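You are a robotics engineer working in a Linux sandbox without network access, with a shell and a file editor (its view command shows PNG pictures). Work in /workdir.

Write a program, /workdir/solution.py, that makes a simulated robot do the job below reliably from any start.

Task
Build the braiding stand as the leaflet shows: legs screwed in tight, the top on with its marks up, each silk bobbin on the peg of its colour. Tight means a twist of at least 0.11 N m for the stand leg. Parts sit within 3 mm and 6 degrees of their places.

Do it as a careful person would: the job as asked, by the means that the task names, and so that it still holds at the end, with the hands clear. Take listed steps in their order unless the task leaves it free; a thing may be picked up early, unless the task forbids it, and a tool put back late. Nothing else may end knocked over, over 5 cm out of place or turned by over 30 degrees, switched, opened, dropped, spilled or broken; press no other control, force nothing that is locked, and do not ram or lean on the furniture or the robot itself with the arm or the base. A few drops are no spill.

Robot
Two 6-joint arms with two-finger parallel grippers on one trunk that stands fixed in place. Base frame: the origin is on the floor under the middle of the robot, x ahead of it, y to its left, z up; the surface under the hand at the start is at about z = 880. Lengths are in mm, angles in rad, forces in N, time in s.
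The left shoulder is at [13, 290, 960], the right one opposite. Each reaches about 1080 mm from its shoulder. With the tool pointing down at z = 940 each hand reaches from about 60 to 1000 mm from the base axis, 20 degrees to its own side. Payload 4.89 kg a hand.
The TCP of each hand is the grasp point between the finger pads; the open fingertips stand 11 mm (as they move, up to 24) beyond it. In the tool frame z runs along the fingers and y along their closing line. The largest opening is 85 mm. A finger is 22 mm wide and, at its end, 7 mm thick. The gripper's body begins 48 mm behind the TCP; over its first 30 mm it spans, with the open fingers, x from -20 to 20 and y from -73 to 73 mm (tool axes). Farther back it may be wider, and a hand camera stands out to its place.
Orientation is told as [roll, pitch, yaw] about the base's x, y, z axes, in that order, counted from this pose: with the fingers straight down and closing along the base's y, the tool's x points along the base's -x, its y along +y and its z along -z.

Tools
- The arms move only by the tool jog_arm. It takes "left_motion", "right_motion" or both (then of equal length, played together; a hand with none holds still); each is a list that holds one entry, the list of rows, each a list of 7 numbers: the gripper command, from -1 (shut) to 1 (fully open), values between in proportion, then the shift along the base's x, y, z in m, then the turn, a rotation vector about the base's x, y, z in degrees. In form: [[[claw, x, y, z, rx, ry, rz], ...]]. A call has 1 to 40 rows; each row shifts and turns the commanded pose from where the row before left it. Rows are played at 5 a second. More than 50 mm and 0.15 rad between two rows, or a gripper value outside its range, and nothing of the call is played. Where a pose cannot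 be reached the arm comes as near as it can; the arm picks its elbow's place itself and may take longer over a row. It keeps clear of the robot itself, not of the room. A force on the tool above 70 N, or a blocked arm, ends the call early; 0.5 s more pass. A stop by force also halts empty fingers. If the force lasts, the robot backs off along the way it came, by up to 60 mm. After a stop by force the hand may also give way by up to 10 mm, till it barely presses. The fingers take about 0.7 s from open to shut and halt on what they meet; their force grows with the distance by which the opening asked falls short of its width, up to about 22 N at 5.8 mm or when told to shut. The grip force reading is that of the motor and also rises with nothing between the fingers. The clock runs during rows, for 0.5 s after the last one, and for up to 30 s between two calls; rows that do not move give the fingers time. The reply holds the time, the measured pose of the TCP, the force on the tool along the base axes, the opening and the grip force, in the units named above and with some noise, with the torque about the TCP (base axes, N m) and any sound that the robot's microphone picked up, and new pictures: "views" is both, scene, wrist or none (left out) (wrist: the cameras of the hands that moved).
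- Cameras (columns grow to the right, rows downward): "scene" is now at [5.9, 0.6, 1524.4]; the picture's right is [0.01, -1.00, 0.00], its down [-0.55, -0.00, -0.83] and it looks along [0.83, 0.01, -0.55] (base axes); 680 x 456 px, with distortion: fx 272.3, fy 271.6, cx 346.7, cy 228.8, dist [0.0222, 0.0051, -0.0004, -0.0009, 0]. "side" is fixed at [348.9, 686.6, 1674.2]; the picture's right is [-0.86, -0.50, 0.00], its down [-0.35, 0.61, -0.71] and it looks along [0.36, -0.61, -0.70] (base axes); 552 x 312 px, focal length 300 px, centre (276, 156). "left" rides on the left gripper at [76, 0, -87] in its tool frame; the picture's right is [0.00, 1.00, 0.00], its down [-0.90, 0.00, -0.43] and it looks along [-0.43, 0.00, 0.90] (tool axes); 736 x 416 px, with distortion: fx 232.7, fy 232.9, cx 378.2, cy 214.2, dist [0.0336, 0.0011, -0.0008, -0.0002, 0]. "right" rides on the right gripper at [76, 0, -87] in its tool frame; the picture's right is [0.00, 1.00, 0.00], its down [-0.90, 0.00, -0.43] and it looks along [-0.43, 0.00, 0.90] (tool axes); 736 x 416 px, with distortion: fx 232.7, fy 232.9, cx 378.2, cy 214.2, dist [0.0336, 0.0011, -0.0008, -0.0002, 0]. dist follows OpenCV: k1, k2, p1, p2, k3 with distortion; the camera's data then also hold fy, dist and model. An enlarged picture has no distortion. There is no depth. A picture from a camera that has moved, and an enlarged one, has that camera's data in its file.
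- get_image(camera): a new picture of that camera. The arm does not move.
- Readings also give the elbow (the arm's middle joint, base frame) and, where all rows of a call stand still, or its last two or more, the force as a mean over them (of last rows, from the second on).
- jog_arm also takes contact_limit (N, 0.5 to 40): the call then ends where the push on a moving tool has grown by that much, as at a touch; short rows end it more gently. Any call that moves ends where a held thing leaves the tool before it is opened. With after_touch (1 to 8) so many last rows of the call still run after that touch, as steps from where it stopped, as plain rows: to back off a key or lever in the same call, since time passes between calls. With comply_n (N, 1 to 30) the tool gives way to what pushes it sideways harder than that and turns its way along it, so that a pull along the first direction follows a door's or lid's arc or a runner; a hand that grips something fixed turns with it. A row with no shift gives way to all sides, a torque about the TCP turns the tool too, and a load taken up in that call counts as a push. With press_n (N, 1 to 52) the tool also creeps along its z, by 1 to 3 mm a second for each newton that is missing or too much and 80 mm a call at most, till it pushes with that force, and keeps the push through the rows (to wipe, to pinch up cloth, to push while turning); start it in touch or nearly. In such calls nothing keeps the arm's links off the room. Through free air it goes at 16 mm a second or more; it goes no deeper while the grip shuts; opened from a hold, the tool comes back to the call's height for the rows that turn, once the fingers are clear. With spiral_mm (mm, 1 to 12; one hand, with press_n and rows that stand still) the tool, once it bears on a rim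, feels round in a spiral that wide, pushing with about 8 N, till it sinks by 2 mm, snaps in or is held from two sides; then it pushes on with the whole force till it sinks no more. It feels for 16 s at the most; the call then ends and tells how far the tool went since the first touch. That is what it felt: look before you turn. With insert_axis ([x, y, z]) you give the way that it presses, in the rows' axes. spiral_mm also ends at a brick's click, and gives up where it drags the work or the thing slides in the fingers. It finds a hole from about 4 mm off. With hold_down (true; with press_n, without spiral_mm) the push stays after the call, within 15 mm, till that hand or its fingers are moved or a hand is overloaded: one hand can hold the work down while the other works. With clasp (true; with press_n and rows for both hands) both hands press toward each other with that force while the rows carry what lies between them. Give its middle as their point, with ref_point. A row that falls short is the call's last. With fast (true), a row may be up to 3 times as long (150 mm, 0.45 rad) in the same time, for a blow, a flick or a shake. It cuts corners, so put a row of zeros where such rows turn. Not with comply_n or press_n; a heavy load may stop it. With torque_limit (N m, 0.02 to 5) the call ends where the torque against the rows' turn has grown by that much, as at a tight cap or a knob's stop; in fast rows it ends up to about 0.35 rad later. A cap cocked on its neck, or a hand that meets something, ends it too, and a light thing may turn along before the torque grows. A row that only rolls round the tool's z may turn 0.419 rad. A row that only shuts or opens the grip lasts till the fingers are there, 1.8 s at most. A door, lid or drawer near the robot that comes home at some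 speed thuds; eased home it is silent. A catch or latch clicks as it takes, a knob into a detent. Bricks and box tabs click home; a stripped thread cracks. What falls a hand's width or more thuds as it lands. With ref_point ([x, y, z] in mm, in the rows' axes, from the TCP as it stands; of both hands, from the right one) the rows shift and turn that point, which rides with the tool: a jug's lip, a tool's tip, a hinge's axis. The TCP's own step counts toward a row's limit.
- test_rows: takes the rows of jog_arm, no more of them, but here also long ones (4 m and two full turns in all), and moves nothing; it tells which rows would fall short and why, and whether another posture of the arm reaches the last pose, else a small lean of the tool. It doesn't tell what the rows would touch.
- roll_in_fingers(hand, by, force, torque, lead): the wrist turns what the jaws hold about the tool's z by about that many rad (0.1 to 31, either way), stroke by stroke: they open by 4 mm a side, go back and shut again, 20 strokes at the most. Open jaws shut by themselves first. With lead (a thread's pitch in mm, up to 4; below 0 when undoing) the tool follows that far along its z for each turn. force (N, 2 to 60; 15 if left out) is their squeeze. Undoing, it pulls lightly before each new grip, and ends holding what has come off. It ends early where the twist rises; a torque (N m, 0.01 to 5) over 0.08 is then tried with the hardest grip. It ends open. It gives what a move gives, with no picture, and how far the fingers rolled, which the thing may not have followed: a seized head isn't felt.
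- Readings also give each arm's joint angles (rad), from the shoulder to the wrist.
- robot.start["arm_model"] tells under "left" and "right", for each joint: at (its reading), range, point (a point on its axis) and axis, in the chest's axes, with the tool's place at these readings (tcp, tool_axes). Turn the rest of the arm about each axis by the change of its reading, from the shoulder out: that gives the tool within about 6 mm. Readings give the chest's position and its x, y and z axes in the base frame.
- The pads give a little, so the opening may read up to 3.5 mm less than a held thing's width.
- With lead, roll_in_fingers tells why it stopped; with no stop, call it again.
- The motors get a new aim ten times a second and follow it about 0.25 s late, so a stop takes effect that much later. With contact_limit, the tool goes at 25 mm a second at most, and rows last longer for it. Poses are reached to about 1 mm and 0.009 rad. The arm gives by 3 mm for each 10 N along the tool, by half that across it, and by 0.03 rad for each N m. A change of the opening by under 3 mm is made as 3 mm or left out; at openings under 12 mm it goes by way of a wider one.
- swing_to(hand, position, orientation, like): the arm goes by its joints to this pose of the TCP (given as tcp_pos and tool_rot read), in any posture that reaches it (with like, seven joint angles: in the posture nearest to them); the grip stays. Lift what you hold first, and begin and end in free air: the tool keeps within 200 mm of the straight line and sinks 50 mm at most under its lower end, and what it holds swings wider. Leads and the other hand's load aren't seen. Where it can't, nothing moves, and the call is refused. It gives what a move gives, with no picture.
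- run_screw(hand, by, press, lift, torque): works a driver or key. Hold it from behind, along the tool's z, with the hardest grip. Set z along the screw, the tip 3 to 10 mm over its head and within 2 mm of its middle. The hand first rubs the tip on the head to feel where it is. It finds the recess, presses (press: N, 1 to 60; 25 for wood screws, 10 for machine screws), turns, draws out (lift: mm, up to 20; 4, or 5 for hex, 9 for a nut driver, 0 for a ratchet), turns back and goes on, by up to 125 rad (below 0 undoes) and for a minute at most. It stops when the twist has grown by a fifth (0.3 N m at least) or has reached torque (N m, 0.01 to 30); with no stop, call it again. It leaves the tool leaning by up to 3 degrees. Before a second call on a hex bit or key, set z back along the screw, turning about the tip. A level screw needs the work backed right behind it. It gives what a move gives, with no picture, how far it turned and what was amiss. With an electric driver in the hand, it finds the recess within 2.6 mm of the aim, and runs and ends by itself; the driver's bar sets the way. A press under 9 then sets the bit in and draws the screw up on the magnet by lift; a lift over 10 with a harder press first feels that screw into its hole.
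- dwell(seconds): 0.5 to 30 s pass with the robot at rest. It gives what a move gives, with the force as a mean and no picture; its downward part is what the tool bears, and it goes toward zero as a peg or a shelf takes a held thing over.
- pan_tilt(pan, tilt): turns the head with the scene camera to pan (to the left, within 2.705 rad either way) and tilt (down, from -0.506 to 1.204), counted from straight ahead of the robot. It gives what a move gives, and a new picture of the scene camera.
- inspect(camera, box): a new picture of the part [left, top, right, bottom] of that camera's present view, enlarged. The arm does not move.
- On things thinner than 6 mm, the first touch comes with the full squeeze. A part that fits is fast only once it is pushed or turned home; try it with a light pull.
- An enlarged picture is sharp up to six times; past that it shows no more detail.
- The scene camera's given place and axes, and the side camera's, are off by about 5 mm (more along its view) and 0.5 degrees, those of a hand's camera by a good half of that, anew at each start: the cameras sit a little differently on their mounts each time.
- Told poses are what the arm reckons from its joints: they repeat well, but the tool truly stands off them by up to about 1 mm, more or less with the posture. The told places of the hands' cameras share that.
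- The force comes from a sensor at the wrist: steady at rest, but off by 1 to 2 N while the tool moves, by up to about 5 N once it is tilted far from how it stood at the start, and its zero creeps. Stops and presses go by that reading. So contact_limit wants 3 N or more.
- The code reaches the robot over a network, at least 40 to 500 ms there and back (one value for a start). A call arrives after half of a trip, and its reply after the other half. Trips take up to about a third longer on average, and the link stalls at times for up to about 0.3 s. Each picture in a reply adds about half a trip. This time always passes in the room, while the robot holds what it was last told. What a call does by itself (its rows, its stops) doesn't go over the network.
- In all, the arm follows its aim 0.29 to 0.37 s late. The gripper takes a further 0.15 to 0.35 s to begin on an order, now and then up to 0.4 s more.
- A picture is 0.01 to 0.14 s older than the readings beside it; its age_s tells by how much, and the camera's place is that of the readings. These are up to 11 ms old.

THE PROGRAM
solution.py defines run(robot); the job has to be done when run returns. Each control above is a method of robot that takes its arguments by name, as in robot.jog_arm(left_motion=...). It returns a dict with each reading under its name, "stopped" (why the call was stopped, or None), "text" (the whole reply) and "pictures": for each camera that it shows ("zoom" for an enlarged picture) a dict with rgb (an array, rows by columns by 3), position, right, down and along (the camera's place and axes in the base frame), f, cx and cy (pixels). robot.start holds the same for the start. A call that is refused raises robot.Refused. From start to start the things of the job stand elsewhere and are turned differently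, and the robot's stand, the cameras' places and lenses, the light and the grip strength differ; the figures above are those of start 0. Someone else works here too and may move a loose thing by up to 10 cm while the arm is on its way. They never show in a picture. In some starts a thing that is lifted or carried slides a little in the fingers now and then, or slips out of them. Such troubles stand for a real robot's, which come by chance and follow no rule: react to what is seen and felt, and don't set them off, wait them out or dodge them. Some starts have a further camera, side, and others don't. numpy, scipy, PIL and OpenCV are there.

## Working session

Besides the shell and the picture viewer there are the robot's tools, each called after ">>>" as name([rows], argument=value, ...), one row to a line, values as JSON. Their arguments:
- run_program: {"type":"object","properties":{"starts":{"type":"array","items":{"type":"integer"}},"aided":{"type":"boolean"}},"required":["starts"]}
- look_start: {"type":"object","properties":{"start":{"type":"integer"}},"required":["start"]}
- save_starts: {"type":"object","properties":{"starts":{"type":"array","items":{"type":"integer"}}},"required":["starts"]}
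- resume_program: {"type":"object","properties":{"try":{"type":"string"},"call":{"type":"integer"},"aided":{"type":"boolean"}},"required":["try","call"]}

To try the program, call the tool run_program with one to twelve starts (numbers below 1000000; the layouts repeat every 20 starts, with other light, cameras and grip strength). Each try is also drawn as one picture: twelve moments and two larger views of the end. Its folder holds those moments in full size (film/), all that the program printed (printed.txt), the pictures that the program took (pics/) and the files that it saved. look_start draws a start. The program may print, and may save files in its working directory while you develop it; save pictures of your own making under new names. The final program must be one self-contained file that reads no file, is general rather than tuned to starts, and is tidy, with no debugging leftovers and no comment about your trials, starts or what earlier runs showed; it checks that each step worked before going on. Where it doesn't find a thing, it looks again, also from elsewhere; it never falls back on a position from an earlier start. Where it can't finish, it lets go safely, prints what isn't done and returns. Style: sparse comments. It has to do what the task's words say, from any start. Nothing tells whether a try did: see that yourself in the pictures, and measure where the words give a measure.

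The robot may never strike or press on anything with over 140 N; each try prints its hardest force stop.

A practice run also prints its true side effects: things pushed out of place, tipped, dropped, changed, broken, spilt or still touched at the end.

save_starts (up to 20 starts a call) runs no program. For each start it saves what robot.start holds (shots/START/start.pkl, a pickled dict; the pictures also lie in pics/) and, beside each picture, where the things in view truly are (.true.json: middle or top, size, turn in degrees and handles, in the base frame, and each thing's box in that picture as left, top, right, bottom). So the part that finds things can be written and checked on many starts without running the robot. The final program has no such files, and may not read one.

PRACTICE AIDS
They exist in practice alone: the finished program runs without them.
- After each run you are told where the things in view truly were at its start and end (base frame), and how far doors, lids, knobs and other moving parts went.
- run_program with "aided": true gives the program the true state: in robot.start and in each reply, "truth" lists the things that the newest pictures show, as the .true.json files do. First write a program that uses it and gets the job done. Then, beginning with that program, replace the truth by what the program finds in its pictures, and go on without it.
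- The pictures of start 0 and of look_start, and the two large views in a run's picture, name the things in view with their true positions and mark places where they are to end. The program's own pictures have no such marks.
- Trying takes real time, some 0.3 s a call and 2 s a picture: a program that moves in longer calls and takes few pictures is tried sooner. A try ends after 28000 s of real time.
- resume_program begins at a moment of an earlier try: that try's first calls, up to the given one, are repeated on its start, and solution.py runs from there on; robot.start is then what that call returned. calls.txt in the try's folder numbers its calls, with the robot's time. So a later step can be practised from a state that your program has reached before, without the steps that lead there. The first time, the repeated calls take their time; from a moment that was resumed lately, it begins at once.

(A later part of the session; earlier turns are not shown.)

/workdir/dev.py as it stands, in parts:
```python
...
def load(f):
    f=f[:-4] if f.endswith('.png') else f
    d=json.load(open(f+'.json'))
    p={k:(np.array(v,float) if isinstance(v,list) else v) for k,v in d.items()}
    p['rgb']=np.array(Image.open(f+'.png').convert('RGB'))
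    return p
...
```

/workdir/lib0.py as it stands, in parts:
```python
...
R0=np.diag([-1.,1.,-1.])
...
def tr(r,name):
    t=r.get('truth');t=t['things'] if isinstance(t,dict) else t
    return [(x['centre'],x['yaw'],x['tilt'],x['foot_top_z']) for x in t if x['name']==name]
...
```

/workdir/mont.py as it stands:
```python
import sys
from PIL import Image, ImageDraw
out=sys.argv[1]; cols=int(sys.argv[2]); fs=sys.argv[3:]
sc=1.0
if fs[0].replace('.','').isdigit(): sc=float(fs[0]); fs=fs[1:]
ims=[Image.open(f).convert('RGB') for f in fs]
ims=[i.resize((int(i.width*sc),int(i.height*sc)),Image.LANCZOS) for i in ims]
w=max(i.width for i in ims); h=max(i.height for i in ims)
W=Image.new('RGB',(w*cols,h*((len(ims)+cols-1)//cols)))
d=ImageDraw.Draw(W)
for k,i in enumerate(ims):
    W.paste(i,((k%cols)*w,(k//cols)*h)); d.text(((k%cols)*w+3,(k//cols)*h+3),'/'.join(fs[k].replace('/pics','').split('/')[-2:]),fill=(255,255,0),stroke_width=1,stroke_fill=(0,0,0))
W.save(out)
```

```bash
cd /workdir; for s in 0 12 16; do echo == $s; cut -c1-260 runs/009_start$s/out.txt; done; ls runs/009_start16/pics | grep png | tr '\n' ' '
```

```text
== 0
down 27.6 [704.6 405.9 914.2] [-0.002, -0.003, 0.002] F [-0.2 -0.3  0. ] T [ 0.05 -0.05  0.  ] w 72.3 0.2 stop None []
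top grip 30.3 [704.5 405.8 914.2] [0.0, -0.003, 0.0] F [-0.3  0.1  0.2] T [ 0.2  -0.02  0.03] w 53.8 21.6 stop None []
[([706.0, 359.0, 901.0], -33.0, 0, [892.0, 910.0])]
top up 31.9 [703.6 406.2 954.5] [0.003, -0.002, -0.007] F [-0.1  0.5 -2.1] T [ 0.01 -0.02  0.01] w 53.8 21.5 stop None []
[([705.0, 359.0, 941.0], -33.0, 0, [932.0, 950.0])]
top up 34.0 [ 673.3  406.1 1095.2] [0.008, -0.004, -0.614] F [ 0.6 -0.1 -2.1] T [0.08 0.02 0.  ] w 53.8 21.5 stop None []
[([647.0, 367.0, 1081.0], -68.0, 0, [1072.0, 1091.0])]
put 37.9 [703.8 405.3 914.2] [0.003, -0.002, -0.008] F [ 0.3  0.3 -0.7] T [0.01 0.03 0.04] w 53.8 21.4 stop stopped in row 4 (left hand): the force on the tool changed by as much as was asked; the commanded pose now lies on the row's line, as far along as the 
bob [  38. -294.   -4.]
down 64.2 [ 639.2 -278.5  924.8] [-0.002, -0.386, 0.0] F [-0.2 -1.8  0.4] T [0.21 0.   0.1 ] w 54.1 0.0 stop None []
bob grip 66.3 [ 639.1 -278.6  924.8] [-0.002, -0.386, 0.0] F [-0.5 -1.8  0.4] T [0.24 0.   0.12] w 35.5 21.4 stop None []
 67.9 [ 639.3 -278.5  989.7] [-0.002, -0.386, 0.0] F [-0.2 -1.4 -0.9] T [ 0.17 -0.04  0.08] w 35.5 21.7 stop None []
[([783.0, -13.0, 912.0], -179.0, 0, [892.0, 932.0]), ([640.0, -279.0, 977.0], -84.0, 0, [957.0, 997.0]), ([787.0, -111.0, 912.0], -89.0, 0, [892.0, 932.0]), ([745.0, 103.0, 912.0], -61.0, 0, [892.0, 932.0])]
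[([783.0, -13.0, 912.0], -179.0, 0, [892.0, 932.0]), ([566.0, -85.0, 978.0], -14.0, 0, [957.0, 998.0]), ([787.0, -111.0, 912.0], -89.0, 0, [892.0, 932.0]), ([745.0, 103.0, 912.0], -61.0, 0, [892.0, 932.0])]
[([783.0, -13.0, 912.0], -179.0, 0, [892.0, 932.0]), ([566.0, -86.0, 966.0], -14.0, 0, [946.0, 987.0]), ([787.0, -111.0, 912.0], -89.0, 0, [892.0, 932.0]), ([745.0, 103.0, 912.0], -61.0, 0, [892.0, 932.0])]
peg 74.0 [565.8 -86.8 971.5] [-0.004, -0.382, 1.221] F [ 1.  -1.7 -2.4] T [0.33 0.11 0.1 ] w 35.5 21.5 stop stopped in row 4 (right hand): the force on the tool changed by as much as was asked; the commanded pose now lies on the row's line, as far along as the
[([783.0, -13.0, 912.0], -179.0, 0, [892.0, 932.0]), ([566.0, -86.0, 959.0], -14.0, 2, [938.0, 979.0]), ([787.0, -111.0, 912.0], -89.0, 0, [892.0, 932.0]), ([745.0, 103.0, 912.0], -61.0, 0, [892.0, 932.0])]
[([783.0, -13.0, 912.0], -179.0, 0, [892.0, 932.0]), ([566.0, -87.0, 936.0], -13.0, 0, [916.0, 956.0]), ([787.0, -111.0, 912.0], -89.0, 0, [892.0, 932.0]), ([745.0, 103.0, 912.0], -61.0, 0, [892.0, 932.0])]
grip 87.0 [ 769.8 -174.8 1045.7] [0.002, -0.003, 0.005] F [-0.4 -0.4  1.3] T [ 0.02 -0.02  0.01] w 24.0 21.8 stop None []
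drop 93.0 [ 640.1  -16.  1191.4] [0.002, -0.005, 0.005] F [ 0.  -0.3 -0.3] T [0.03 0.01 0.  ] w 55.7 0.1 stop None ['heard: thud']
[([164.0, -266.0, 15.0], 62.0, 93, [-6.0, 37.0]), ([770.0, -235.0, 988.0], -90.0, 0, [900.0, 1076.0]), ([770.0, -295.0, 988.0], -90.0, 0, [900.0, 1076.0]), ([770.0, -355.0, 988.0], -90.0, 0, [900.0, 1076.0])]
[([166.0, -260.0, 12.0], 64.0, 90, [-4.0, 28.0]), ([770.0, -235.0, 988.0], -90.0, 0, [900.0, 1076.0]), ([770.0, -295.0, 988.0], -90.0, 0, [900.0, 1076.0]), ([770.0, -355.0, 988.0], -90.0, 0, [900.0, 1076.0])]
real 568.7980806827545
== 12
down 31.8 [614.1 384.8 914.2] [-0.006, 0.0, 0.004] F [ 1.4 -0.4 -0.1] T [0.05 0.2  0.01] w 72.5 0.0 stop None []
top grip 34.1 [613.8 384.7 915.3] [-0.004, 0.0, 0.004] F [0.9 0.6 1.9] T [ 0.02  0.19 -0.02] w 0.0 22.4 stop stopped in row 3 (left hand): the held thing left the tool; the commanded pose is now the measured one ['stopped in row 3 (left hand): the held thing l
[([600.0, 253.0, 901.0], -64.0, 0, [892.0, 910.0])]
top up 36.2 [614.  384.7 954.4] [-0.004, -0.002, 0.004] F [ 0.4  0.1 -0.7] T [-0.01  0.05 -0.01] w 0.0 22.5 stop None []
[([600.0, 253.0, 901.0], -64.0, 0, [892.0, 910.0])]
top up 39.0 [ 584.3  384.3 1094.3] [0.004, -0.003, -0.616] F [ 0.6  0.  -0.6] T [0.01 0.08 0.  ] w 0.0 23.2 stop None []
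[([600.0, 253.0, 901.0], -64.0, 0, [892.0, 910.0])]
put 43.8 [613.9 384.6 915.1] [0.0, -0.002, -0.005] F [ 0.7 -0.6  0.3] T [0.07 0.12 0.01] w 0.0 22.1 stop stopped in row 4 (left hand): the force on the tool changed by as much as was asked; the commanded pose now lies on the row's line, as far along as the too
bob [  30. -188.   -4.]
down 73.1 [ 582.5 -172.9  924.2] [0.002, -0.386, -0.002] F [ 0.9 -0.6 -0.2] T [0.08 0.11 0.03] w 53.9 0.1 stop None []
bob grip 76.1 [ 582.4 -172.9  924.4] [0.002, -0.386, -0.002] F [ 1.2 -0.6 -0.2] T [0.08 0.18 0.04] w 34.4 30.0 stop None []
 77.9 [ 582.6 -173.1  988.9] [0.002, -0.386, -0.002] F [ 0.9 -0.6 -1.4] T [0.08 0.08 0.02] w 34.4 29.9 stop None []
[([729.0, -118.0, 912.0], 100.0, 0, [892.0, 932.0]), ([582.0, -173.0, 977.0], 111.0, 0, [957.0, 997.0]), ([578.0, -260.0, 912.0], 58.0, 0, [892.0, 932.0]), ([726.0, -11.0, 912.0], -65.0, 0, [892.0, 932.0])]
[([729.0, -118.0, 912.0], 100.0, 0, [892.0, 932.0]), ([517.0, -88.0, 978.0], -179.0, 0, [958.0, 998.0]), ([578.0, -260.0, 912.0], 58.0, 0, [892.0, 932.0]), ([726.0, -11.0, 912.0], -65.0, 0, [892.0, 932.0])]
[([729.0, -118.0, 912.0], 100.0, 0, [892.0, 932.0]), ([517.0, -88.0, 967.0], -179.0, 0, [947.0, 987.0]), ([578.0, -260.0, 912.0], 58.0, 0, [892.0, 932.0]), ([726.0, -11.0, 912.0], -65.0, 0, [892.0, 932.0])]
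peg 85.9 [517.3 -86.8 972.2] [0.0, -0.379, 1.223] F [ 0.1 -1.  -0.8] T [ 0.13 -0.01  0.02] w 34.4 30.0 stop stopped in row 4 (right hand): the force on the tool changed by as much as was asked; the commanded pose now lies on the row's line, as far along as the
[([729.0, -118.0, 912.0], 100.0, 0, [892.0, 932.0]), ([517.0, -87.0, 960.0], -179.0, 0, [940.0, 980.0]), ([578.0, -260.0, 912.0], 58.0, 0, [892.0, 932.0]), ([726.0, -11.0, 912.0], -65.0, 0, [892.0, 932.0])]
[([729.0, -118.0, 912.0], 100.0, 0, [892.0, 932.0]), ([516.0, -87.0, 936.0], 175.0, 0, [916.0, 956.0]), ([578.0, -260.0, 912.0], 58.0, 0, [892.0, 932.0]), ([726.0, -11.0, 912.0], -65.0, 0, [892.0, 932.0])]
grip 100.3 [ 719.4 -175.1 1045. ] [-0.002, -0.002, 0.002] F [-0.2 -0.4  0.1] T [ 0.07 -0.04  0.  ] w 23.9 29.6 stop None []
drop 107.1 [ 650.1 -165.9 1190.9] [-0.002, -0.002, 0.002] F [-0.3  0.  -0.3] T [ 0.01 -0.04 -0.02] w 55.5 0.0 stop None []
[([650.0, -175.0, 980.0], -90.0, 0, [892.0, 1068.0]), ([720.0, -235.0, 988.0], -90.0, 0, [900.0, 1076.0]), ([720.0, -295.0, 988.0], -90.0, 0, [900.0, 1076.0]), ([720.0, -355.0, 988.0], -90.0, 0, [900.0, 1076.0])]
[([650.0, -175.0, 980.0], -90.0, 0, [892.0, 1068.0]), ([720.0, -235.0, 988.0], -90.0, 0, [900.0, 1076.0]), ([720.0, -295.0, 988.0], -90.0, 0, [900.0, 1076.0]), ([720.0, -355.0, 988.0], -90.0, 0, [900.0, 1076.0])]
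real 644.7691178321838
== 16
down 26.1 [708.  441.3 915.3] [0.0, 0.003, -0.002] F [ 0.6 -0.3  0.8] T [0.04 0.09 0.01] w 72.4 0.1 stop None []
top grip 28.4 [707.9 441.4 915.6] [0.002, 0.003, -0.002] F [0.1 0.2 0.3] T [ 0.01  0.04 -0.03] w 54.4 33.3 stop None []
[([708.0, 395.0, 901.0], -111.0, 0, [892.0, 910.0])]
top up 29.8 [707.7 442.8 955. ] [0.003, 0.003, -0.002] F [ 0.4 -0.5 -2.6] T [ 0.13  0.07 -0.03] w 54.4 34.1 stop None []
[([708.0, 396.0, 940.0], -111.0, 0, [931.0, 949.0])]
top up 31.6 [ 677.6  442.9 1094.3] [0.004, -0.004, -0.609] F [ 0.4 -0.2 -1.4] T [ 0.06  0.04 -0.01] w 54.4 33.5 stop None []
[([651.0, 405.0, 1080.0], -146.0, 0, [1070.0, 1089.0])]
put 34.9 [707.9 442.2 916. ] [-0.004, -0.002, 0.005] F [ 0.2 -0.4 -1.8] T [ 0.13  0.05 -0.01] w 54.4 33.0 stop stopped in row 4 (left hand): the force on the tool changed by as much as was asked; the commanded pose now lies on the row's line, as far along as t
[([849.0, 167.0, 897.0], -89.0, 90, [873.0, 922.0])]
bob [  10. -188.   -4.]
down 71.6 [ 611.9 -123.2  923.3] [0.004, -0.381, 0.0] F [ 1.1 -1.5 -1.8] T [0.19 0.01 0.1 ] w 54.4 0.0 stop None []
bob grip 73.6 [ 611.8 -123.2  923.4] [0.004, -0.381, 0.0] F [ 1.2 -1.9 -1.7] T [0.22 0.05 0.11] w 36.0 34.4 stop None []
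 75.1 [ 611.9 -123.1  987.8] [0.003, -0.378, 0.0] F [ 1.4 -2.  -3.7] T [0.26 0.   0.12] w 36.0 33.7 stop None []
[([667.0, -210.0, 912.0], -98.0, 0, [892.0, 932.0]), ([612.0, -123.0, 976.0], 127.0, 0, [956.0, 996.0]), ([794.0, 77.0, 912.0], 149.0, 0, [892.0, 932.0]), ([849.0, 167.0, 897.0], -89.0, 90, [873.0, 922.0])]
[([667.0, -210.0, 912.0], -98.0, 0, [892.0, 932.0]), ([566.0, -37.0, 977.0], -163.0, 0, [957.0, 997.0]), ([794.0, 77.0, 912.0], 149.0, 0, [892.0, 932.0]), ([849.0, 167.0, 897.0], -89.0, 90, [873.0, 922.0])]
[([667.0, -210.0, 912.0], -98.0, 0, [892.0, 932.0]), ([566.0, -37.0, 966.0], -163.0, 0, [946.0, 987.0]), ([794.0, 77.0, 912.0], 149.0, 0, [892.0, 932.0]), ([849.0, 167.0, 897.0], -89.0, 90, [873.0, 922.0])]
peg 81.1 [566.2 -36.6 947.2] [0.003, -0.381, 1.216] F [ 1.5 -2.1  0.4] T [0.26 0.13 0.1 ] w 36.0 34.1 stop stopped in row 7 (right hand): the force on the tool changed by as much as was asked; the commanded pose now lies on the row's line, as far along as the 
[([667.0, -210.0, 912.0], -98.0, 0, [892.0, 932.0]), ([566.0, -37.0, 936.0], -163.0, 0, [916.0, 956.0]), ([794.0, 77.0, 912.0], 149.0, 0, [892.0, 932.0]), ([849.0, 167.0, 897.0], -89.0, 90, [873.0, 922.0])]
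[([667.0, -210.0, 912.0], -98.0, 0, [892.0, 932.0]), ([566.0, -37.0, 936.0], -163.0, 0, [916.0, 956.0]), ([794.0, 77.0, 912.0], 149.0, 0, [892.0, 932.0]), ([849.0, 167.0, 897.0], -89.0, 90, [873.0, 922.0])]
grip 91.7 [ 769.5 -125.6 1045.3] [0.005, 0.001, 0.005] F [-0.1 -0.5 -0.2] T [ 0.06 -0.01  0.01] w 24.1 33.3 stop None []
drop 96.6 [ 699.5 -116.1 1191.2] [0.007, 0.0, 0.005] F [ 0.3 -0.2 -1.1] T [ 0.03  0.03 -0.01] w 55.8 0.0 stop None []
[([778.0, -164.0, 925.0], -94.0, 84, [901.0, 949.0]), ([770.0, -186.0, 988.0], -90.0, 0, [900.0, 1076.0]), ([770.0, -245.0, 988.0], -90.0, 0, [900.0, 1076.0]), ([770.0, -305.0, 988.0], -90.0, 0, [900.0, 1076.0])]
[([778.0, -164.0, 925.0], -94.0, 84, [901.0, 949.0]), ([770.0, -186.0, 988.0], -90.0, 0, [900.0, 1076.0]), ([770.0, -245.0, 988.0], -90.0, 0, [900.0, 1076.0]), ([770.0, -305.0, 988.0], -90.0, 0, [900.0, 1076.0])]
real 588.8945758342743
000_left.png 000_right.png 000_scene.png 000_side.png 003_scene.png 004_zoom.png 005_zoom.png 006_zoom.png 007_left.png 008_zoom.png 009_left.png 011_zoom.png 012_left.png 013_zoom.png 014_left.png 016_zoom.png 017_left.png 018_zoom.png 019_left.png 022_left.png 023_left.png 024_zoom.png 025_left.png 026_zoom.png 032_left.png 034_zoom.png 035_left.png 036_zoom.png 037_left.png 039_zoom.png 043_right.png 045_zoom.png 046_right.png 047_zoom.png 048_right.png 050_zoom.png 052_right.png 054_zoom.png 055_right.png 056_zoom.png 058_right.png 060_zoom.png 061_right.png 062_zoom.png 063_right.png 064_zoom.png 065_right.png 068_right.png 069_zoom.png 072_right.png 073_zoom.png 074_right.png 076_right.png 078_zoom.png 081_right.png 082_zoom.png 085_zoom.png 086_zoom.png 
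```

```bash
cd /workdir && for s in 0 4 9 10 11 12 13 15 16 19; do echo == $s; grep -E '^(down|top grip|top up|put|bob grip|peg|grip|real)' runs/009_start$s/out.txt | cut -c1-150; done
```

```text
== 0
down 27.6 [704.6 405.9 914.2] [-0.002, -0.003, 0.002] F [-0.2 -0.3  0. ] T [ 0.05 -0.05  0.  ] w 72.3 0.2 stop None []
top grip 30.3 [704.5 405.8 914.2] [0.0, -0.003, 0.0] F [-0.3  0.1  0.2] T [ 0.2  -0.02  0.03] w 53.8 21.6 stop None []
top up 31.9 [703.6 406.2 954.5] [0.003, -0.002, -0.007] F [-0.1  0.5 -2.1] T [ 0.01 -0.02  0.01] w 53.8 21.5 stop None []
top up 34.0 [ 673.3  406.1 1095.2] [0.008, -0.004, -0.614] F [ 0.6 -0.1 -2.1] T [0.08 0.02 0.  ] w 53.8 21.5 stop None []
put 37.9 [703.8 405.3 914.2] [0.003, -0.002, -0.008] F [ 0.3  0.3 -0.7] T [0.01 0.03 0.04] w 53.8 21.4 stop stopped in row 4 (left hand): the force on
down 64.2 [ 639.2 -278.5  924.8] [-0.002, -0.386, 0.0] F [-0.2 -1.8  0.4] T [0.21 0.   0.1 ] w 54.1 0.0 stop None []
bob grip 66.3 [ 639.1 -278.6  924.8] [-0.002, -0.386, 0.0] F [-0.5 -1.8  0.4] T [0.24 0.   0.12] w 35.5 21.4 stop None []
peg 74.0 [565.8 -86.8 971.5] [-0.004, -0.382, 1.221] F [ 1.  -1.7 -2.4] T [0.33 0.11 0.1 ] w 35.5 21.5 stop stopped in row 4 (right hand): the force o
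grip 87.0 [ 769.8 -174.8 1045.7] [0.002, -0.003, 0.005] F [-0.4 -0.4  1.3] T [ 0.02 -0.02  0.01] w 24.0 21.8 stop None []
real 568.7980806827545
== 4
down 22.8 [662.6 377.2 914.1] [0.002, -0.005, 0.001] F [-1.  -0.4  1.1] T [ 0.05 -0.14  0.01] w 72.5 0.0 stop None []
top grip 24.5 [662.6 377.2 914.3] [0.002, -0.003, 0.0] F [-0.2 -0.3  0.6] T [ 0.15 -0.02 -0.01] w 54.5 40.8 stop None []
top up 25.9 [662.8 377.6 954.4] [-0.004, 0.004, 0.002] F [-0.3  0.  -1.7] T [ 0.08 -0.04  0.01] w 54.5 40.9 stop None []
top up 27.6 [ 632.7  378.3 1094.2] [0.0, 0.002, -0.614] F [-0.3  0.  -1.3] T [ 0.08 -0.09  0.  ] w 54.5 40.0 stop None []
put 30.9 [663.5 378.3 914.9] [-0.005, 0.005, 0.0] F [-0.3  0.1 -1.3] T [ 0.07 -0.04  0.02] w 54.5 40.6 stop stopped in row 4 (left hand): the force on
down 53.4 [ 692.5 -221.6  923.6] [-0.005, -0.384, 0.002] F [-0.4  0.9 -0.6] T [-0.13 -0.12 -0.04] w 54.5 0.0 stop None []
bob grip 55.3 [ 692.7 -221.7  923.3] [-0.005, -0.384, 0.002] F [-0.6  1.  -0.6] T [-0.13 -0.13 -0.03] w 36.0 40.1 stop None []
peg 62.7 [566.1 -86.8 947.1] [0.0, -0.384, 1.22] F [-0.8  0.4  0. ] T [-0.05 -0.18 -0.08] w 36.0 39.7 stop stopped in row 7 (right hand): the force on
grip 73.3 [ 769.9 -174.7 1044.8] [0.0, 0.0, 0.006] F [0.4 0.3 0.8] T [0.   0.05 0.01] w 24.0 40.9 stop None []
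real 504.882297039032
== 9
down 28.5 [579.3 394.1 915.7] [0.0, 0.0, 0.001] F [-0.4 -0.2 -0.2] T [ 0.04 -0.05  0.  ] w 72.4 0.1 stop None []
top grip 31.3 [579.4 394.1 915.6] [0.0, 0.0, 0.001] F [ 0.2 -0.2  0.6] T [0.08 0.04 0.01] w 54.4 30.3 stop None []
top up 33.3 [579.6 394.4 954.3] [0.002, 0.0, 0.002] F [-0.3 -0.1 -2.4] T [ 0.11 -0.02 -0.02] w 54.4 29.1 stop None []
top up 35.8 [ 549.3  394.3 1094.3] [0.002, 0.003, -0.609] F [-0.2 -0.1 -2.2] T [ 0.1  -0.06  0.01] w 54.4 29.5 stop None []
put 40.1 [580.1 394.3 915.4] [0.0, 0.005, -0.005] F [-0.2  0.  -2. ] T [ 0.09 -0.02  0.01] w 54.0 29.2 stop stopped in row 4 (left hand): the force on
down 67.0 [ 650.  -230.9  923.2] [0.007, -0.389, -0.004] F [ 0.6  0.5 -0.5] T [-0.04  0.06 -0.02] w 54.0 0.1 stop None []
bob grip 69.7 [ 650.  -230.9  923.3] [0.007, -0.389, -0.004] F [ 0.4  0.7 -0.5] T [-0.06  0.03 -0.05] w 36.0 29.9 stop None []
peg 78.8 [515.9 -36.5 970.2] [0.004, -0.386, 1.222] F [ 2.9 -1.1 -1. ] T [0.08 0.42 0.14] w 36.0 29.9 stop stopped in row 4 (right hand): the force on
grip 92.2 [ 719.8 -124.4 1046.1] [-0.002, -0.002, -0.004] F [0.1 0.3 0.1] T [0.01 0.03 0.  ] w 24.0 29.8 stop None []
real 599.5520520210266
== 10
down 23.5 [741.8 447.9 915.3] [-0.002, -0.004, -0.002] F [ 0.  -0.5 -0.2] T [0.07 0.   0.  ] w 72.5 0.0 stop None []
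top grip 25.5 [741.8 448.  915.6] [0.0, -0.004, -0.002] F [-1.  -1.1 -0.2] T [ 0.13 -0.09 -0.02] w 53.4 34.9 stop None []
top up 26.9 [741.6 448.6 955. ] [0.004, 0.007, -0.002] F [ 0.  -0.5 -2.2] T [ 0.15 -0.01 -0.01] w 53.4 35.3 stop None []
top up 28.8 [ 712.   448.4 1095.2] [0.004, 0.007, -0.607] F [-0.2 -0.8 -1.6] T [ 0.17 -0.07 -0.01] w 53.4 34.9 stop None []
put 32.2 [741.9 448.9 916.2] [0.005, 0.007, -0.002] F [-0.3 -0.2 -1.7] T [ 0.1  -0.05 -0.01] w 53.4 35.2 stop stopped in row 4 (left hand): the force 
down 55.8 [ 594.9 -125.7  924.1] [0.005, -0.384, 0.003] F [0.7 1.2 0.1] T [-0.15  0.09 -0.08] w 54.2 0.0 stop None []
bob grip 57.9 [ 594.7 -125.7  923.9] [0.005, -0.384, 0.003] F [0.7 1.4 0.3] T [-0.15  0.13 -0.08] w 35.5 35.8 stop None []
peg 65.6 [566.9 -36.8 947.9] [0.002, -0.389, 1.227] F [1.1 0.1 1.6] T [-0.04  0.13  0.08] w 35.5 35.8 stop stopped in row 7 (right hand): the force on
grip 77.0 [ 769.7 -124.8 1045.1] [0.0, 0.005, -0.002] F [ 0.5 -0.6  1.2] T [0.05 0.11 0.01] w 24.2 35.2 stop None []
real 505.47295331954956
== 11
down 31.0 [629.1 384.1 915.6] [0.003, 0.002, -0.002] F [-0.3 -0.1  0.4] T [ 0.01 -0.05  0.02] w 72.5 0.0 stop None []
top grip 34.0 [629.1 384.2 915.7] [0.003, 0.002, -0.004] F [ 0.1 -0.2  0.1] T [ 0.13  0.   -0.01] w 54.5 22.3 stop None []
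top up 36.2 [628.9 384.6 954.2] [-0.001, 0.002, -0.002] F [-0.5 -0.4 -2.4] T [ 0.14 -0.08  0.  ] w 54.5 22.3 stop None []
top up 39.1 [ 599.4  384.3 1094.6] [-0.002, 0.003, -0.607] F [ 0.3  0.2 -2.2] T [ 0.04 -0.02  0.01] w 54.5 22.6 stop None []
put 43.8 [628.7 384.2 915.5] [0.0, 0.0, -0.003] F [-0.1  0.3 -1.7] T [ 0.05 -0.02  0.01] w 54.1 22.7 stop stopped in row 4 (left hand): the force on t
down 71.9 [ 584.4 -127.   923.1] [-0.002, -0.382, -0.005] F [1.5 0.5 0.6] T [-0.1   0.23 -0.03] w 54.1 0.0 stop None []
bob grip 75.0 [ 584.3 -126.9  923.4] [-0.002, -0.382, -0.005] F [1.4 0.8 0.8] T [-0.09  0.24 -0.04] w 35.2 22.8 stop None []
peg 86.2 [516.  -36.1 947.3] [0.0, -0.387, 1.22] F [1.8 0.9 0.5] T [-0.15  0.25  0.12] w 35.2 22.3 stop stopped in row 7 (right hand): the force on th
grip 100.7 [ 719.7 -125.1 1045.3] [0.002, 0.002, 0.002] F [0.2 0.2 0.4] T [-0.07  0.03  0.01] w 23.9 22.6 stop None []
real 716.5693635940552
== 12
down 31.8 [614.1 384.8 914.2] [-0.006, 0.0, 0.004] F [ 1.4 -0.4 -0.1] T [0.05 0.2  0.01] w 72.5 0.0 stop None []
top grip 34.1 [613.8 384.7 915.3] [-0.004, 0.0, 0.004] F [0.9 0.6 1.9] T [ 0.02  0.19 -0.02] w 0.0 22.4 stop stopped in row 3 (left hand): the held th
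top up 36.2 [614.  384.7 954.4] [-0.004, -0.002, 0.004] F [ 0.4  0.1 -0.7] T [-0.01  0.05 -0.01] w 0.0 22.5 stop None []
top up 39.0 [ 584.3  384.3 1094.3] [0.004, -0.003, -0.616] F [ 0.6  0.  -0.6] T [0.01 0.08 0.  ] w 0.0 23.2 stop None []
put 43.8 [613.9 384.6 915.1] [0.0, -0.002, -0.005] F [ 0.7 -0.6  0.3] T [0.07 0.12 0.01] w 0.0 22.1 stop stopped in row 4 (left hand): the force on th
down 73.1 [ 582.5 -172.9  924.2] [0.002, -0.386, -0.002] F [ 0.9 -0.6 -0.2] T [0.08 0.11 0.03] w 53.9 0.1 stop None []
bob grip 76.1 [ 582.4 -172.9  924.4] [0.002, -0.386, -0.002] F [ 1.2 -0.6 -0.2] T [0.08 0.18 0.04] w 34.4 30.0 stop None []
peg 85.9 [517.3 -86.8 972.2] [0.0, -0.379, 1.223] F [ 0.1 -1.  -0.8] T [ 0.13 -0.01  0.02] w 34.4 30.0 stop stopped in row 4 (right hand): the force o
grip 100.3 [ 719.4 -175.1 1045. ] [-0.002, -0.002, 0.002] F [-0.2 -0.4  0.1] T [ 0.07 -0.04  0.  ] w 23.9 29.6 stop None []
real 644.7691178321838
== 13
down 29.0 [636.  374.7 914.9] [0.004, 0.002, -0.001] F [0.5 0.2 0.9] T [0.   0.09 0.  ] w 72.5 0.0 stop None []
top grip 31.9 [636.3 374.6 915.1] [0.004, 0.0, -0.003] F [-0.8  0.2  4.2] T [-0.39 -0.07 -0.12] w 53.2 28.1 stop None []
top up 33.9 [635.9 374.9 954.2] [-0.002, 0.002, -0.002] F [ 0.2  0.7 -1.8] T [-0.02  0.04 -0.02] w 53.2 27.3 stop None []
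top up 36.5 [ 606.   375.2 1094.4] [-0.002, 0.0, -0.615] F [ 0.2  0.3 -1.9] T [ 0.06 -0.02 -0.03] w 53.2 27.7 stop None []
put 40.9 [636.3 374.6 915.2] [-0.003, 0.0, -0.002] F [ 0.3  0.2 -0.8] T [0.07 0.04 0.  ] w 53.2 27.6 stop stopped in row 4 (left hand): the force on t
down 67.7 [ 614.9 -102.4  930.4] [0.022, -0.389, -0.003] F [-2.3 -2.8 13.7] T [ 0.59 -0.15  0.15] w 55.2 2.4 stop None []
bob grip 70.6 [ 615.1 -102.9  925.5] [0.005, -0.386, 0.0] F [-0.9 -1.2  5.8] T [-0.02 -0.12  0.06] w 35.2 27.1 stop None []
peg 79.7 [516.6 -37.1 972.2] [0.007, -0.382, 1.218] F [-0.5 -0.3 -2.6] T [ 0.11 -0.16 -0.03] w 35.2 26.6 stop stopped in row 4 (right hand): the force
grip 92.8 [ 719.8 -125.4 1045.2] [0.004, -0.004, 0.002] F [ 0.5 -0.4  0.3] T [0.02 0.07 0.01] w 24.0 27.7 stop None []
real 729.9481179714203
== 15
down 25.1 [606.9 382.  914.3] [0.0, 0.0, 0.0] F [0.  0.3 0.1] T [-0.04 -0.01  0.01] w 72.5 0.0 stop None []
top grip 27.4 [607.  382.1 914.6] [0.002, 0.0, 0.0] F [ 0.1 -0.1 -0.5] T [ 0.03 -0.03  0.01] w 53.8 29.0 stop None []
top up 28.9 [606.5 383.2 954.1] [0.003, 0.002, 0.0] F [ 0.3  0.2 -2.2] T [ 0.06  0.04 -0.01] w 53.8 29.6 stop None []
top up 30.8 [ 576.7  383.4 1094.4] [0.002, 0.001, -0.613] F [-0.2 -0.2 -2.5] T [ 0.11 -0.08  0.  ] w 53.8 29.0 stop None []
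put 34.4 [607.  382.9 914.4] [0.0, 0.0, 0.0] F [-2.  -0.3  2.6] T [0.13 0.12 0.08] w 53.8 29.8 stop stopped in row 4 (left hand): the force on the too
down 57.3 [ 644.1 -256.2  924.8] [0.002, -0.39, -0.006] F [-0.1  0.   0.2] T [-0.03 -0.03  0.  ] w 54.2 0.0 stop None []
bob grip 59.2 [ 644.  -256.4  925. ] [0.002, -0.39, -0.006] F [-0.4  0.   0.5] T [-0.03 -0.04  0.01] w 34.7 29.3 stop None []
peg 66.2 [516.6 -86.7 972.3] [-0.002, -0.391, 1.225] F [-0.1  0.2  0.6] T [-0.06 -0.06 -0.05] w 34.7 29.6 stop stopped in row 4 (right hand): the forc
grip 76.8 [ 720.5 -175.  1044.9] [0.003, 0.002, -0.002] F [0.2 0.2 0.9] T [-0.04  0.02  0.01] w 24.2 29.3 stop None []
real 505.9688289165497
== 16
down 26.1 [708.  441.3 915.3] [0.0, 0.003, -0.002] F [ 0.6 -0.3  0.8] T [0.04 0.09 0.01] w 72.4 0.1 stop None []
top grip 28.4 [707.9 441.4 915.6] [0.002, 0.003, -0.002] F [0.1 0.2 0.3] T [ 0.01  0.04 -0.03] w 54.4 33.3 stop None []
top up 29.8 [707.7 442.8 955. ] [0.003, 0.003, -0.002] F [ 0.4 -0.5 -2.6] T [ 0.13  0.07 -0.03] w 54.4 34.1 stop None []
top up 31.6 [ 677.6  442.9 1094.3] [0.004, -0.004, -0.609] F [ 0.4 -0.2 -1.4] T [ 0.06  0.04 -0.01] w 54.4 33.5 stop None []
put 34.9 [707.9 442.2 916. ] [-0.004, -0.002, 0.005] F [ 0.2 -0.4 -1.8] T [ 0.13  0.05 -0.01] w 54.4 33.0 stop stopped in row 4 (left hand): the force
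down 71.6 [ 611.9 -123.2  923.3] [0.004, -0.381, 0.0] F [ 1.1 -1.5 -1.8] T [0.19 0.01 0.1 ] w 54.4 0.0 stop None []
bob grip 73.6 [ 611.8 -123.2  923.4] [0.004, -0.381, 0.0] F [ 1.2 -1.9 -1.7] T [0.22 0.05 0.11] w 36.0 34.4 stop None []
peg 81.1 [566.2 -36.6 947.2] [0.003, -0.381, 1.216] F [ 1.5 -2.1  0.4] T [0.26 0.13 0.1 ] w 36.0 34.1 stop stopped in row 7 (right hand): the force on
grip 91.7 [ 769.5 -125.6 1045.3] [0.005, 0.001, 0.005] F [-0.1 -0.5 -0.2] T [ 0.06 -0.01  0.01] w 24.1 33.3 stop None []
real 588.8945758342743
== 19
down 25.6 [699.6 398.3 914.5] [-0.002, 0.005, 0.0] F [-0.2 -0.4  0.2] T [ 0.05 -0.03  0.  ] w 72.4 0.1 stop None []
top grip 28.2 [699.5 398.4 914.8] [0.0, 0.005, -0.002] F [-0.3  0.6  0.2] T [-0.13 -0.01 -0.05] w 54.8 22.8 stop None []
top up 29.9 [699.2 399.6 954.6] [0.003, -0.003, -0.002] F [ 0.1 -0.2 -2.5] T [ 0.09 -0.01 -0.01] w 54.8 22.3 stop None []
top up 32.0 [ 668.9  399.8 1095.1] [0.002, -0.003, -0.607] F [ 0.1  0.3 -2.3] T [ 0.01 -0.03 -0.01] w 54.8 23.1 stop None []
put 35.8 [699.  399.3 914.9] [0.002, -0.003, -0.004] F [-0.1  0.1 -1.2] T [ 0.03 -0.02  0.  ] w 54.8 22.9 stop stopped in row 4 (left hand): the force
down 72.0 [ 617.1 -168.1  923.7] [0.004, -0.389, 0.0] F [-0.3  0.6  0.1] T [-0.07  0.   -0.04] w 54.4 0.1 stop None []
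bob grip 74.3 [ 617.1 -168.2  923.7] [0.004, -0.389, 0.0] F [-0.6 -0.2  0.4] T [ 0.02 -0.02 -0.01] w 35.6 22.7 stop None []
peg 82.8 [566.2 -86.2 947.5] [0.002, -0.387, 1.222] F [0.2 0.1 0.9] T [-0.01 -0.04 -0.01] w 35.6 22.7 stop stopped in row 7 (right hand): the force on
grip 94.7 [ 769.9 -175.6 1045.8] [0.0, -0.002, 0.003] F [-0.3 -0.2  0.6] T [ 0.03 -0.02 -0.01] w 24.0 22.9 stop None []
real 610.1118941307068
```

```bash
cd /workdir && ls runs/009_start13/pics | grep png | tr '\n' ' '; ls runs/009_start13/film; python3 mont.py v/a.png 2 0.9 $(ls runs/009_start13/pics/*.png | sed -n '28,35p')
```

```text
000_left.png 000_right.png 000_scene.png 000_side.png 004_scene.png 005_zoom.png 006_zoom.png 007_zoom.png 008_left.png 010_zoom.png 011_left.png 012_zoom.png 013_left.png 015_zoom.png 016_left.png 017_zoom.png 018_left.png 020_zoom.png 021_left.png 024_left.png 025_left.png 026_zoom.png 027_left.png 028_zoom.png 036_right.png 038_zoom.png 039_right.png 040_zoom.png 041_right.png 043_zoom.png 045_right.png 046_zoom.png 047_right.png 049_zoom.png 051_right.png 052_zoom.png 054_right.png 055_zoom.png 056_right.png 057_zoom.png 059_right.png 061_right.png 063_zoom.png 065_right.png 067_zoom.png 068_right.png 070_right.png 072_zoom.png 075_right.png 077_zoom.png 079_zoom.png 080_zoom.png 00_0s.png
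01_6s.png
02_11s.png
03_26s.png
04_37s.png
05_43s.png
06_61s.png
07_68s.png
08_78s.png
09_89s.png
10_94s.png
11_106s.png
```

View /workdir/v/a.png

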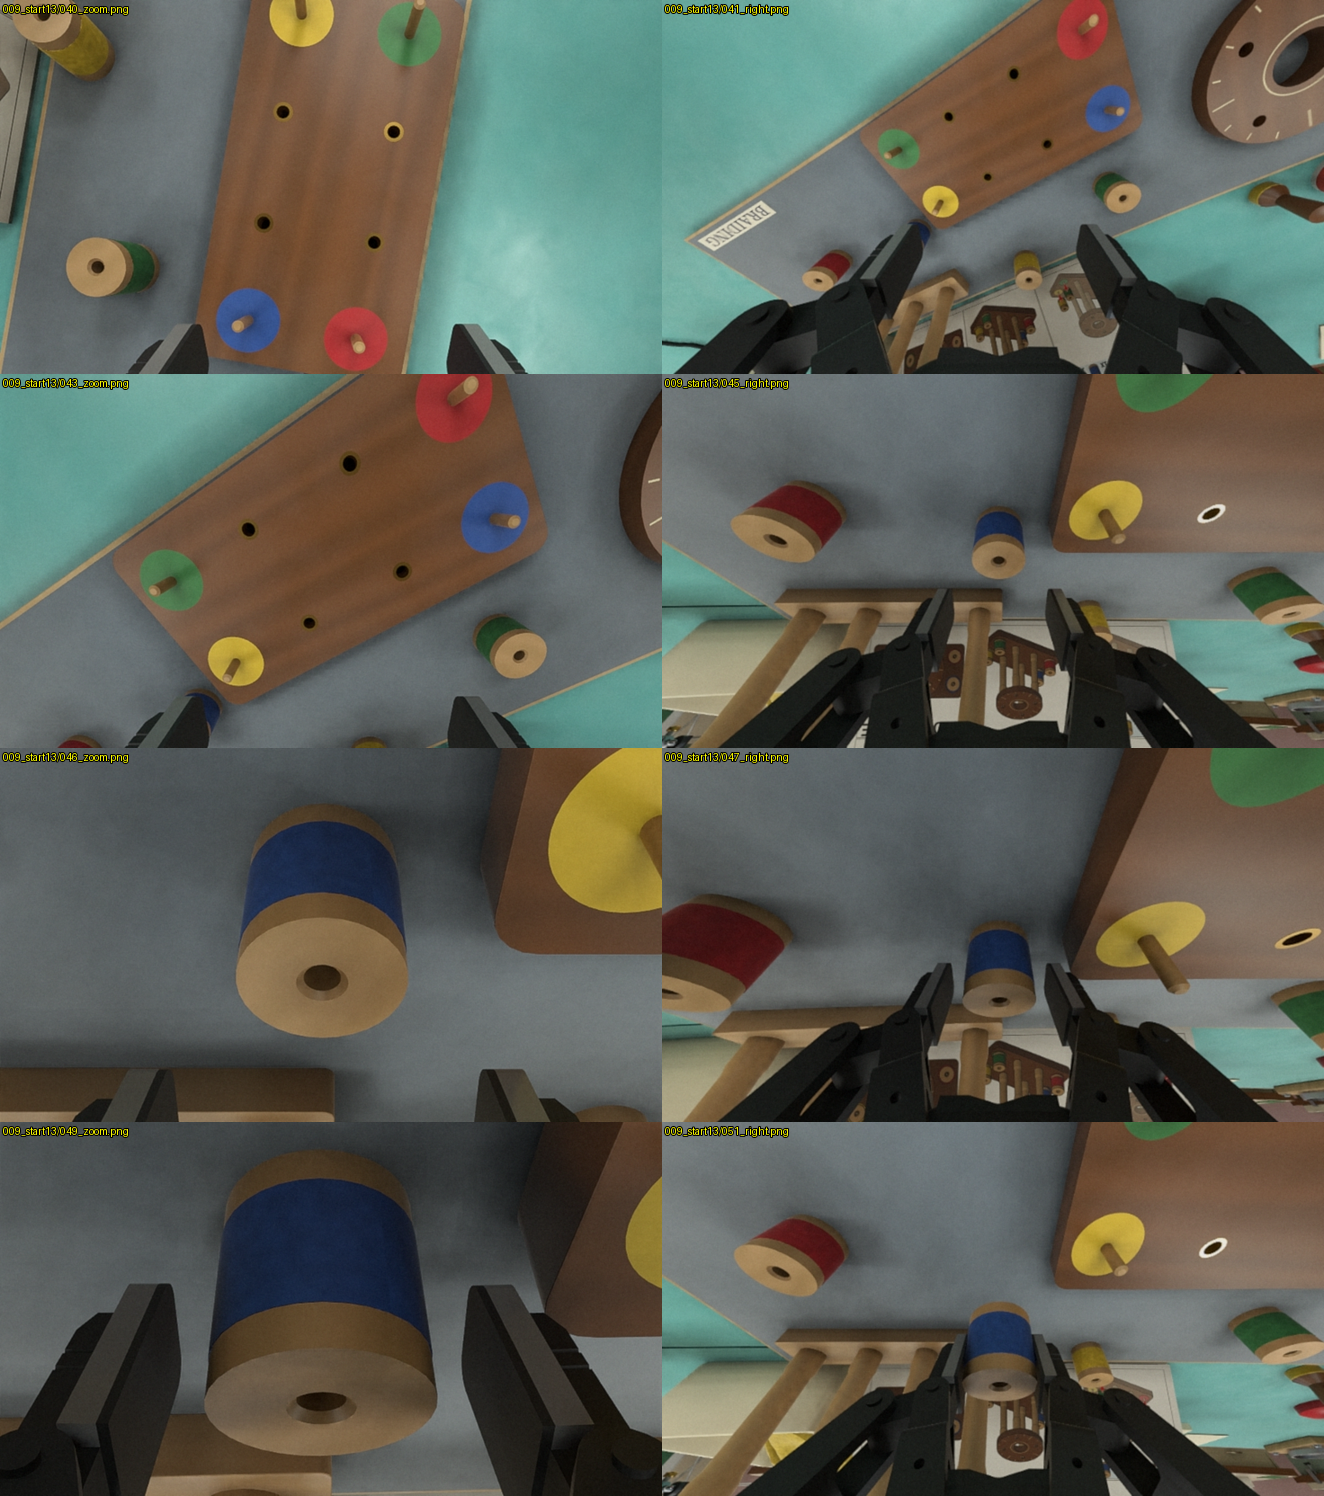

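```bash
cd /workdir && python3 - <<'E'
import pickle,numpy as np
from lib0 import *
l=pickle.load(open('runs/009_start12/log.pkl','rb'))
for e in l[:22]:
    r=e['reply']
    print(e['n'],e['name'],r.get('clock'),r.get('left_tcp_pos'),tr(r,'round stand top'))
for s in (0,4,9,10,11,12,13,15,16,19):
    l=pickle.load(open('runs/009_start%d/log.pkl'%s,'rb'))
    out=[]
    for e in l:
        r=e['reply']
        if 'left_tcp_pos' not in r: continue
        for h in('left','right'):
            if r[h+'_grip_force']>10 and r[h+'_grip_width']>5:
                p=np.array(r[h+'_tcp_pos']);R=Rot.from_euler('xyz',r[h+'_tool_rot']).as_matrix()@R0
                w=r[h+'_grip_width'];nm='round stand top' if w>45 else 'silk bobbin' if w>30 else 'stand leg'
                t=min(tr(r,nm),key=lambda t:np.linalg.norm(np.array(t[0])-p))
                out.append('%s%s/%d'%(nm.split()[-1][0],np.round(R.T@(np.array(t[0])-p)).astype(int).tolist(),t[2]))
    print(s,' '.join(out))
E
```

```text
1 jog_arm 3.0 [329.9, 519.5, 1199.2] [([614.0, 338.0, 901.0], -63.0, 0, [892.0, 910.0])]
2 jog_arm 5.5 [330.2, 519.7, 1199.1] [([614.0, 338.0, 901.0], -63.0, 0, [892.0, 910.0])]
3 get_image None None [([614.0, 338.0, 901.0], -63.0, 0, [892.0, 910.0])]
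4 inspect None None [([614.0, 338.0, 901.0], -63.0, 0, [892.0, 910.0])]
5 inspect None None [([614.0, 338.0, 901.0], -63.0, 0, [892.0, 910.0])]
6 inspect None None [([614.0, 338.0, 901.0], -63.0, 0, [892.0, 910.0])]
7 jog_arm 12.4 [538.5, 14.8, 1087.7] [([614.0, 338.0, 901.0], -63.0, 0, [892.0, 910.0])]
8 inspect None None [([614.0, 338.0, 901.0], -63.0, 0, [892.0, 910.0])]
9 jog_arm 16.9 [536.0, -76.4, 1028.0] [([614.0, 338.0, 901.0], -63.0, 0, [892.0, 910.0])]
10 inspect None None [([614.0, 338.0, 901.0], -63.0, 0, [892.0, 910.0])]
11 jog_arm 23.0 [583.8, 31.6, 1056.6] [([614.0, 338.0, 901.0], -63.0, 0, [892.0, 910.0])]
12 inspect None None [([614.0, 338.0, 901.0], -63.0, 0, [892.0, 910.0])]
13 jog_arm 26.4 [652.6, 338.8, 1039.6] [([614.0, 338.0, 901.0], -63.0, 0, [892.0, 910.0])]
14 inspect None None [([614.0, 338.0, 901.0], -63.0, 0, [892.0, 910.0])]
15 jog_arm 28.8 [613.7, 385.1, 943.7] [([604.0, 274.0, 901.0], -65.0, 0, [892.0, 910.0])]
16 inspect None None [([600.0, 253.0, 901.0], -64.0, 0, [892.0, 910.0])]
17 jog_arm 31.8 [614.1, 384.8, 914.2] [([600.0, 253.0, 901.0], -64.0, 0, [892.0, 910.0])]
18 jog_arm 34.1 [613.8, 384.7, 915.3] [([600.0, 253.0, 901.0], -64.0, 0, [892.0, 910.0])]
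19 get_image None None [([600.0, 253.0, 901.0], -64.0, 0, [892.0, 910.0])]
20 jog_arm 36.2 [614.0, 384.7, 954.4] [([600.0, 253.0, 901.0], -64.0, 0, [892.0, 910.0])]
21 inspect None None [([600.0, 253.0, 901.0], -64.0, 0, [892.0, 910.0])]
22 jog_arm 39.0 [584.3, 384.3, 1094.3] [([600.0, 253.0, 901.0], -64.0, 0, [892.0, 910.0])]
0 t[-1, -47, 13]/0 t[-2, -47, 13]/0 t[-1, -47, 14]/0 t[-1, -48, 13]/0 t[-1, -47, 13]/0 b[4, 0, 12]/0 b[4, 0, 12]/0 b[3, 0, 12]/0 b[4, 0, 13]/0 b[4, 0, 12]/2 l[0, 0, 58]/0 l[-1, 0, 58]/0 l[0, 0, 58]/0
4 t[1, -46, 13]/0 t[1, -47, 14]/0 t[1, -47, 13]/0 t[1, -46, 13]/1 t[0, -46, 13]/0 b[4, 0, 11]/0 b[4, 0, 10]/0 b[3, 0, 10]/0 b[3, 0, 10]/0 b[3, 0, 11]/0 l[0, 0, 57]/0 l[0, 0, 57]/0 l[0, 0, 57]/0
9 t[0, -46, 15]/0 t[1, -46, 14]/0 t[1, -46, 14]/0 t[1, -46, 14]/0 t[1, -46, 14]/0 b[4, 0, 10]/0 b[4, 0, 11]/0 b[4, 0, 10]/0 b[5, 1, 11]/0 b[4, 0, 11]/0 l[0, 0, 58]/0 l[0, 0, 58]/0 l[0, 0, 58]/0
10 t[0, -47, 15]/0 t[-1, -48, 15]/1 t[0, -47, 14]/1 t[-1, -47, 15]/1 t[0, -47, 15]/0 b[5, 0, 11]/0 b[5, 0, 11]/0 b[5, 0, 11]/0 b[5, 0, 11]/0 b[5, 0, 11]/0 l[-1, 0, 57]/0 l[-1, 0, 57]/0 l[-1, 0, 57]/0
11 t[0, -46, 15]/0 t[0, -47, 14]/0 t[0, -46, 15]/0 t[0, -47, 14]/0 t[0, -46, 14]/0 b[5, 0, 10]/0 b[5, 0, 10]/0 b[5, 0, 10]/0 b[4, 0, 10]/1 b[4, 0, 10]/0 l[0, 0, 57]/0 l[-1, 0, 58]/0 l[-1, -1, 57]/0
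12 b[5, 0, 11]/0 b[5, 0, 11]/0 b[5, 0, 11]/0 b[6, 0, 11]/0 b[5, 0, 11]/0 l[0, 0, 57]/0 l[0, 0, 86]/0 l[-1, 0, 86]/0
13 t[-1, -47, 14]/0 t[-1, -47, 14]/0 t[-1, -47, 13]/0 t[-1, -47, 14]/1 t[-1, -48, 13]/0 b[4, 0, 13]/0 b[5, 0, 13]/1 b[4, -1, 12]/1 b[4, -1, 12]/0 b[5, 0, 12]/1 l[0, 0, 57]/0 l[0, 0, 57]/0 l[-1, 0, 57]/0
15 t[1, -46, 14]/0 t[1, -47, 13]/0 t[1, -47, 13]/0 t[1, -47, 13]/0 t[1, -47, 13]/0 b[6, 0, 12]/0 b[6, 0, 12]/0 b[6, 0, 11]/0 b[6, 0, 11]/0 b[6, 0, 12]/0 l[0, 0, 57]/0 l[0, 0, 57]/0 l[1, 0, 57]/0
16 t[0, -46, 15]/0 t[0, -47, 15]/0 t[0, -46, 14]/0 t[0, -46, 15]/0 t[0, -46, 15]/0 b[4, 0, 11]/0 b[4, 0, 11]/0 b[4, -1, 11]/0 b[5, 0, 11]/0 b[5, 0, 10]/0 l[-1, 0, 57]/0 l[0, 0, 57]/0 l[0, 0, 57]/0
19 t[0, -46, 14]/0 t[0, -47, 13]/0 t[1, -46, 14]/0 t[0, -46, 14]/1 t[0, -46, 14]/0 b[5, 0, 11]/0 b[4, 0, 10]/0 b[4, 0, 11]/0 b[5, 0, 11]/0 b[4, 0, 11]/0 l[0, 0, 58]/1 l[0, 0, 57]/0 l[0, 0, 58]/0
```

```bash
cd /workdir && ls runs/009_start19/pics | grep png | sed -n '25,31p' | tr '\n' ' '; python3 mont.py v/a.png 2 0.9 $(ls runs/009_start16/pics/*.png | sed -n '25,30p') $(ls runs/009_start19/pics/*.png | sed -n '25p;27p')
```

```text
033_left.png 035_zoom.png 036_left.png 037_zoom.png 038_left.png 040_zoom.png 044_right.png 
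```

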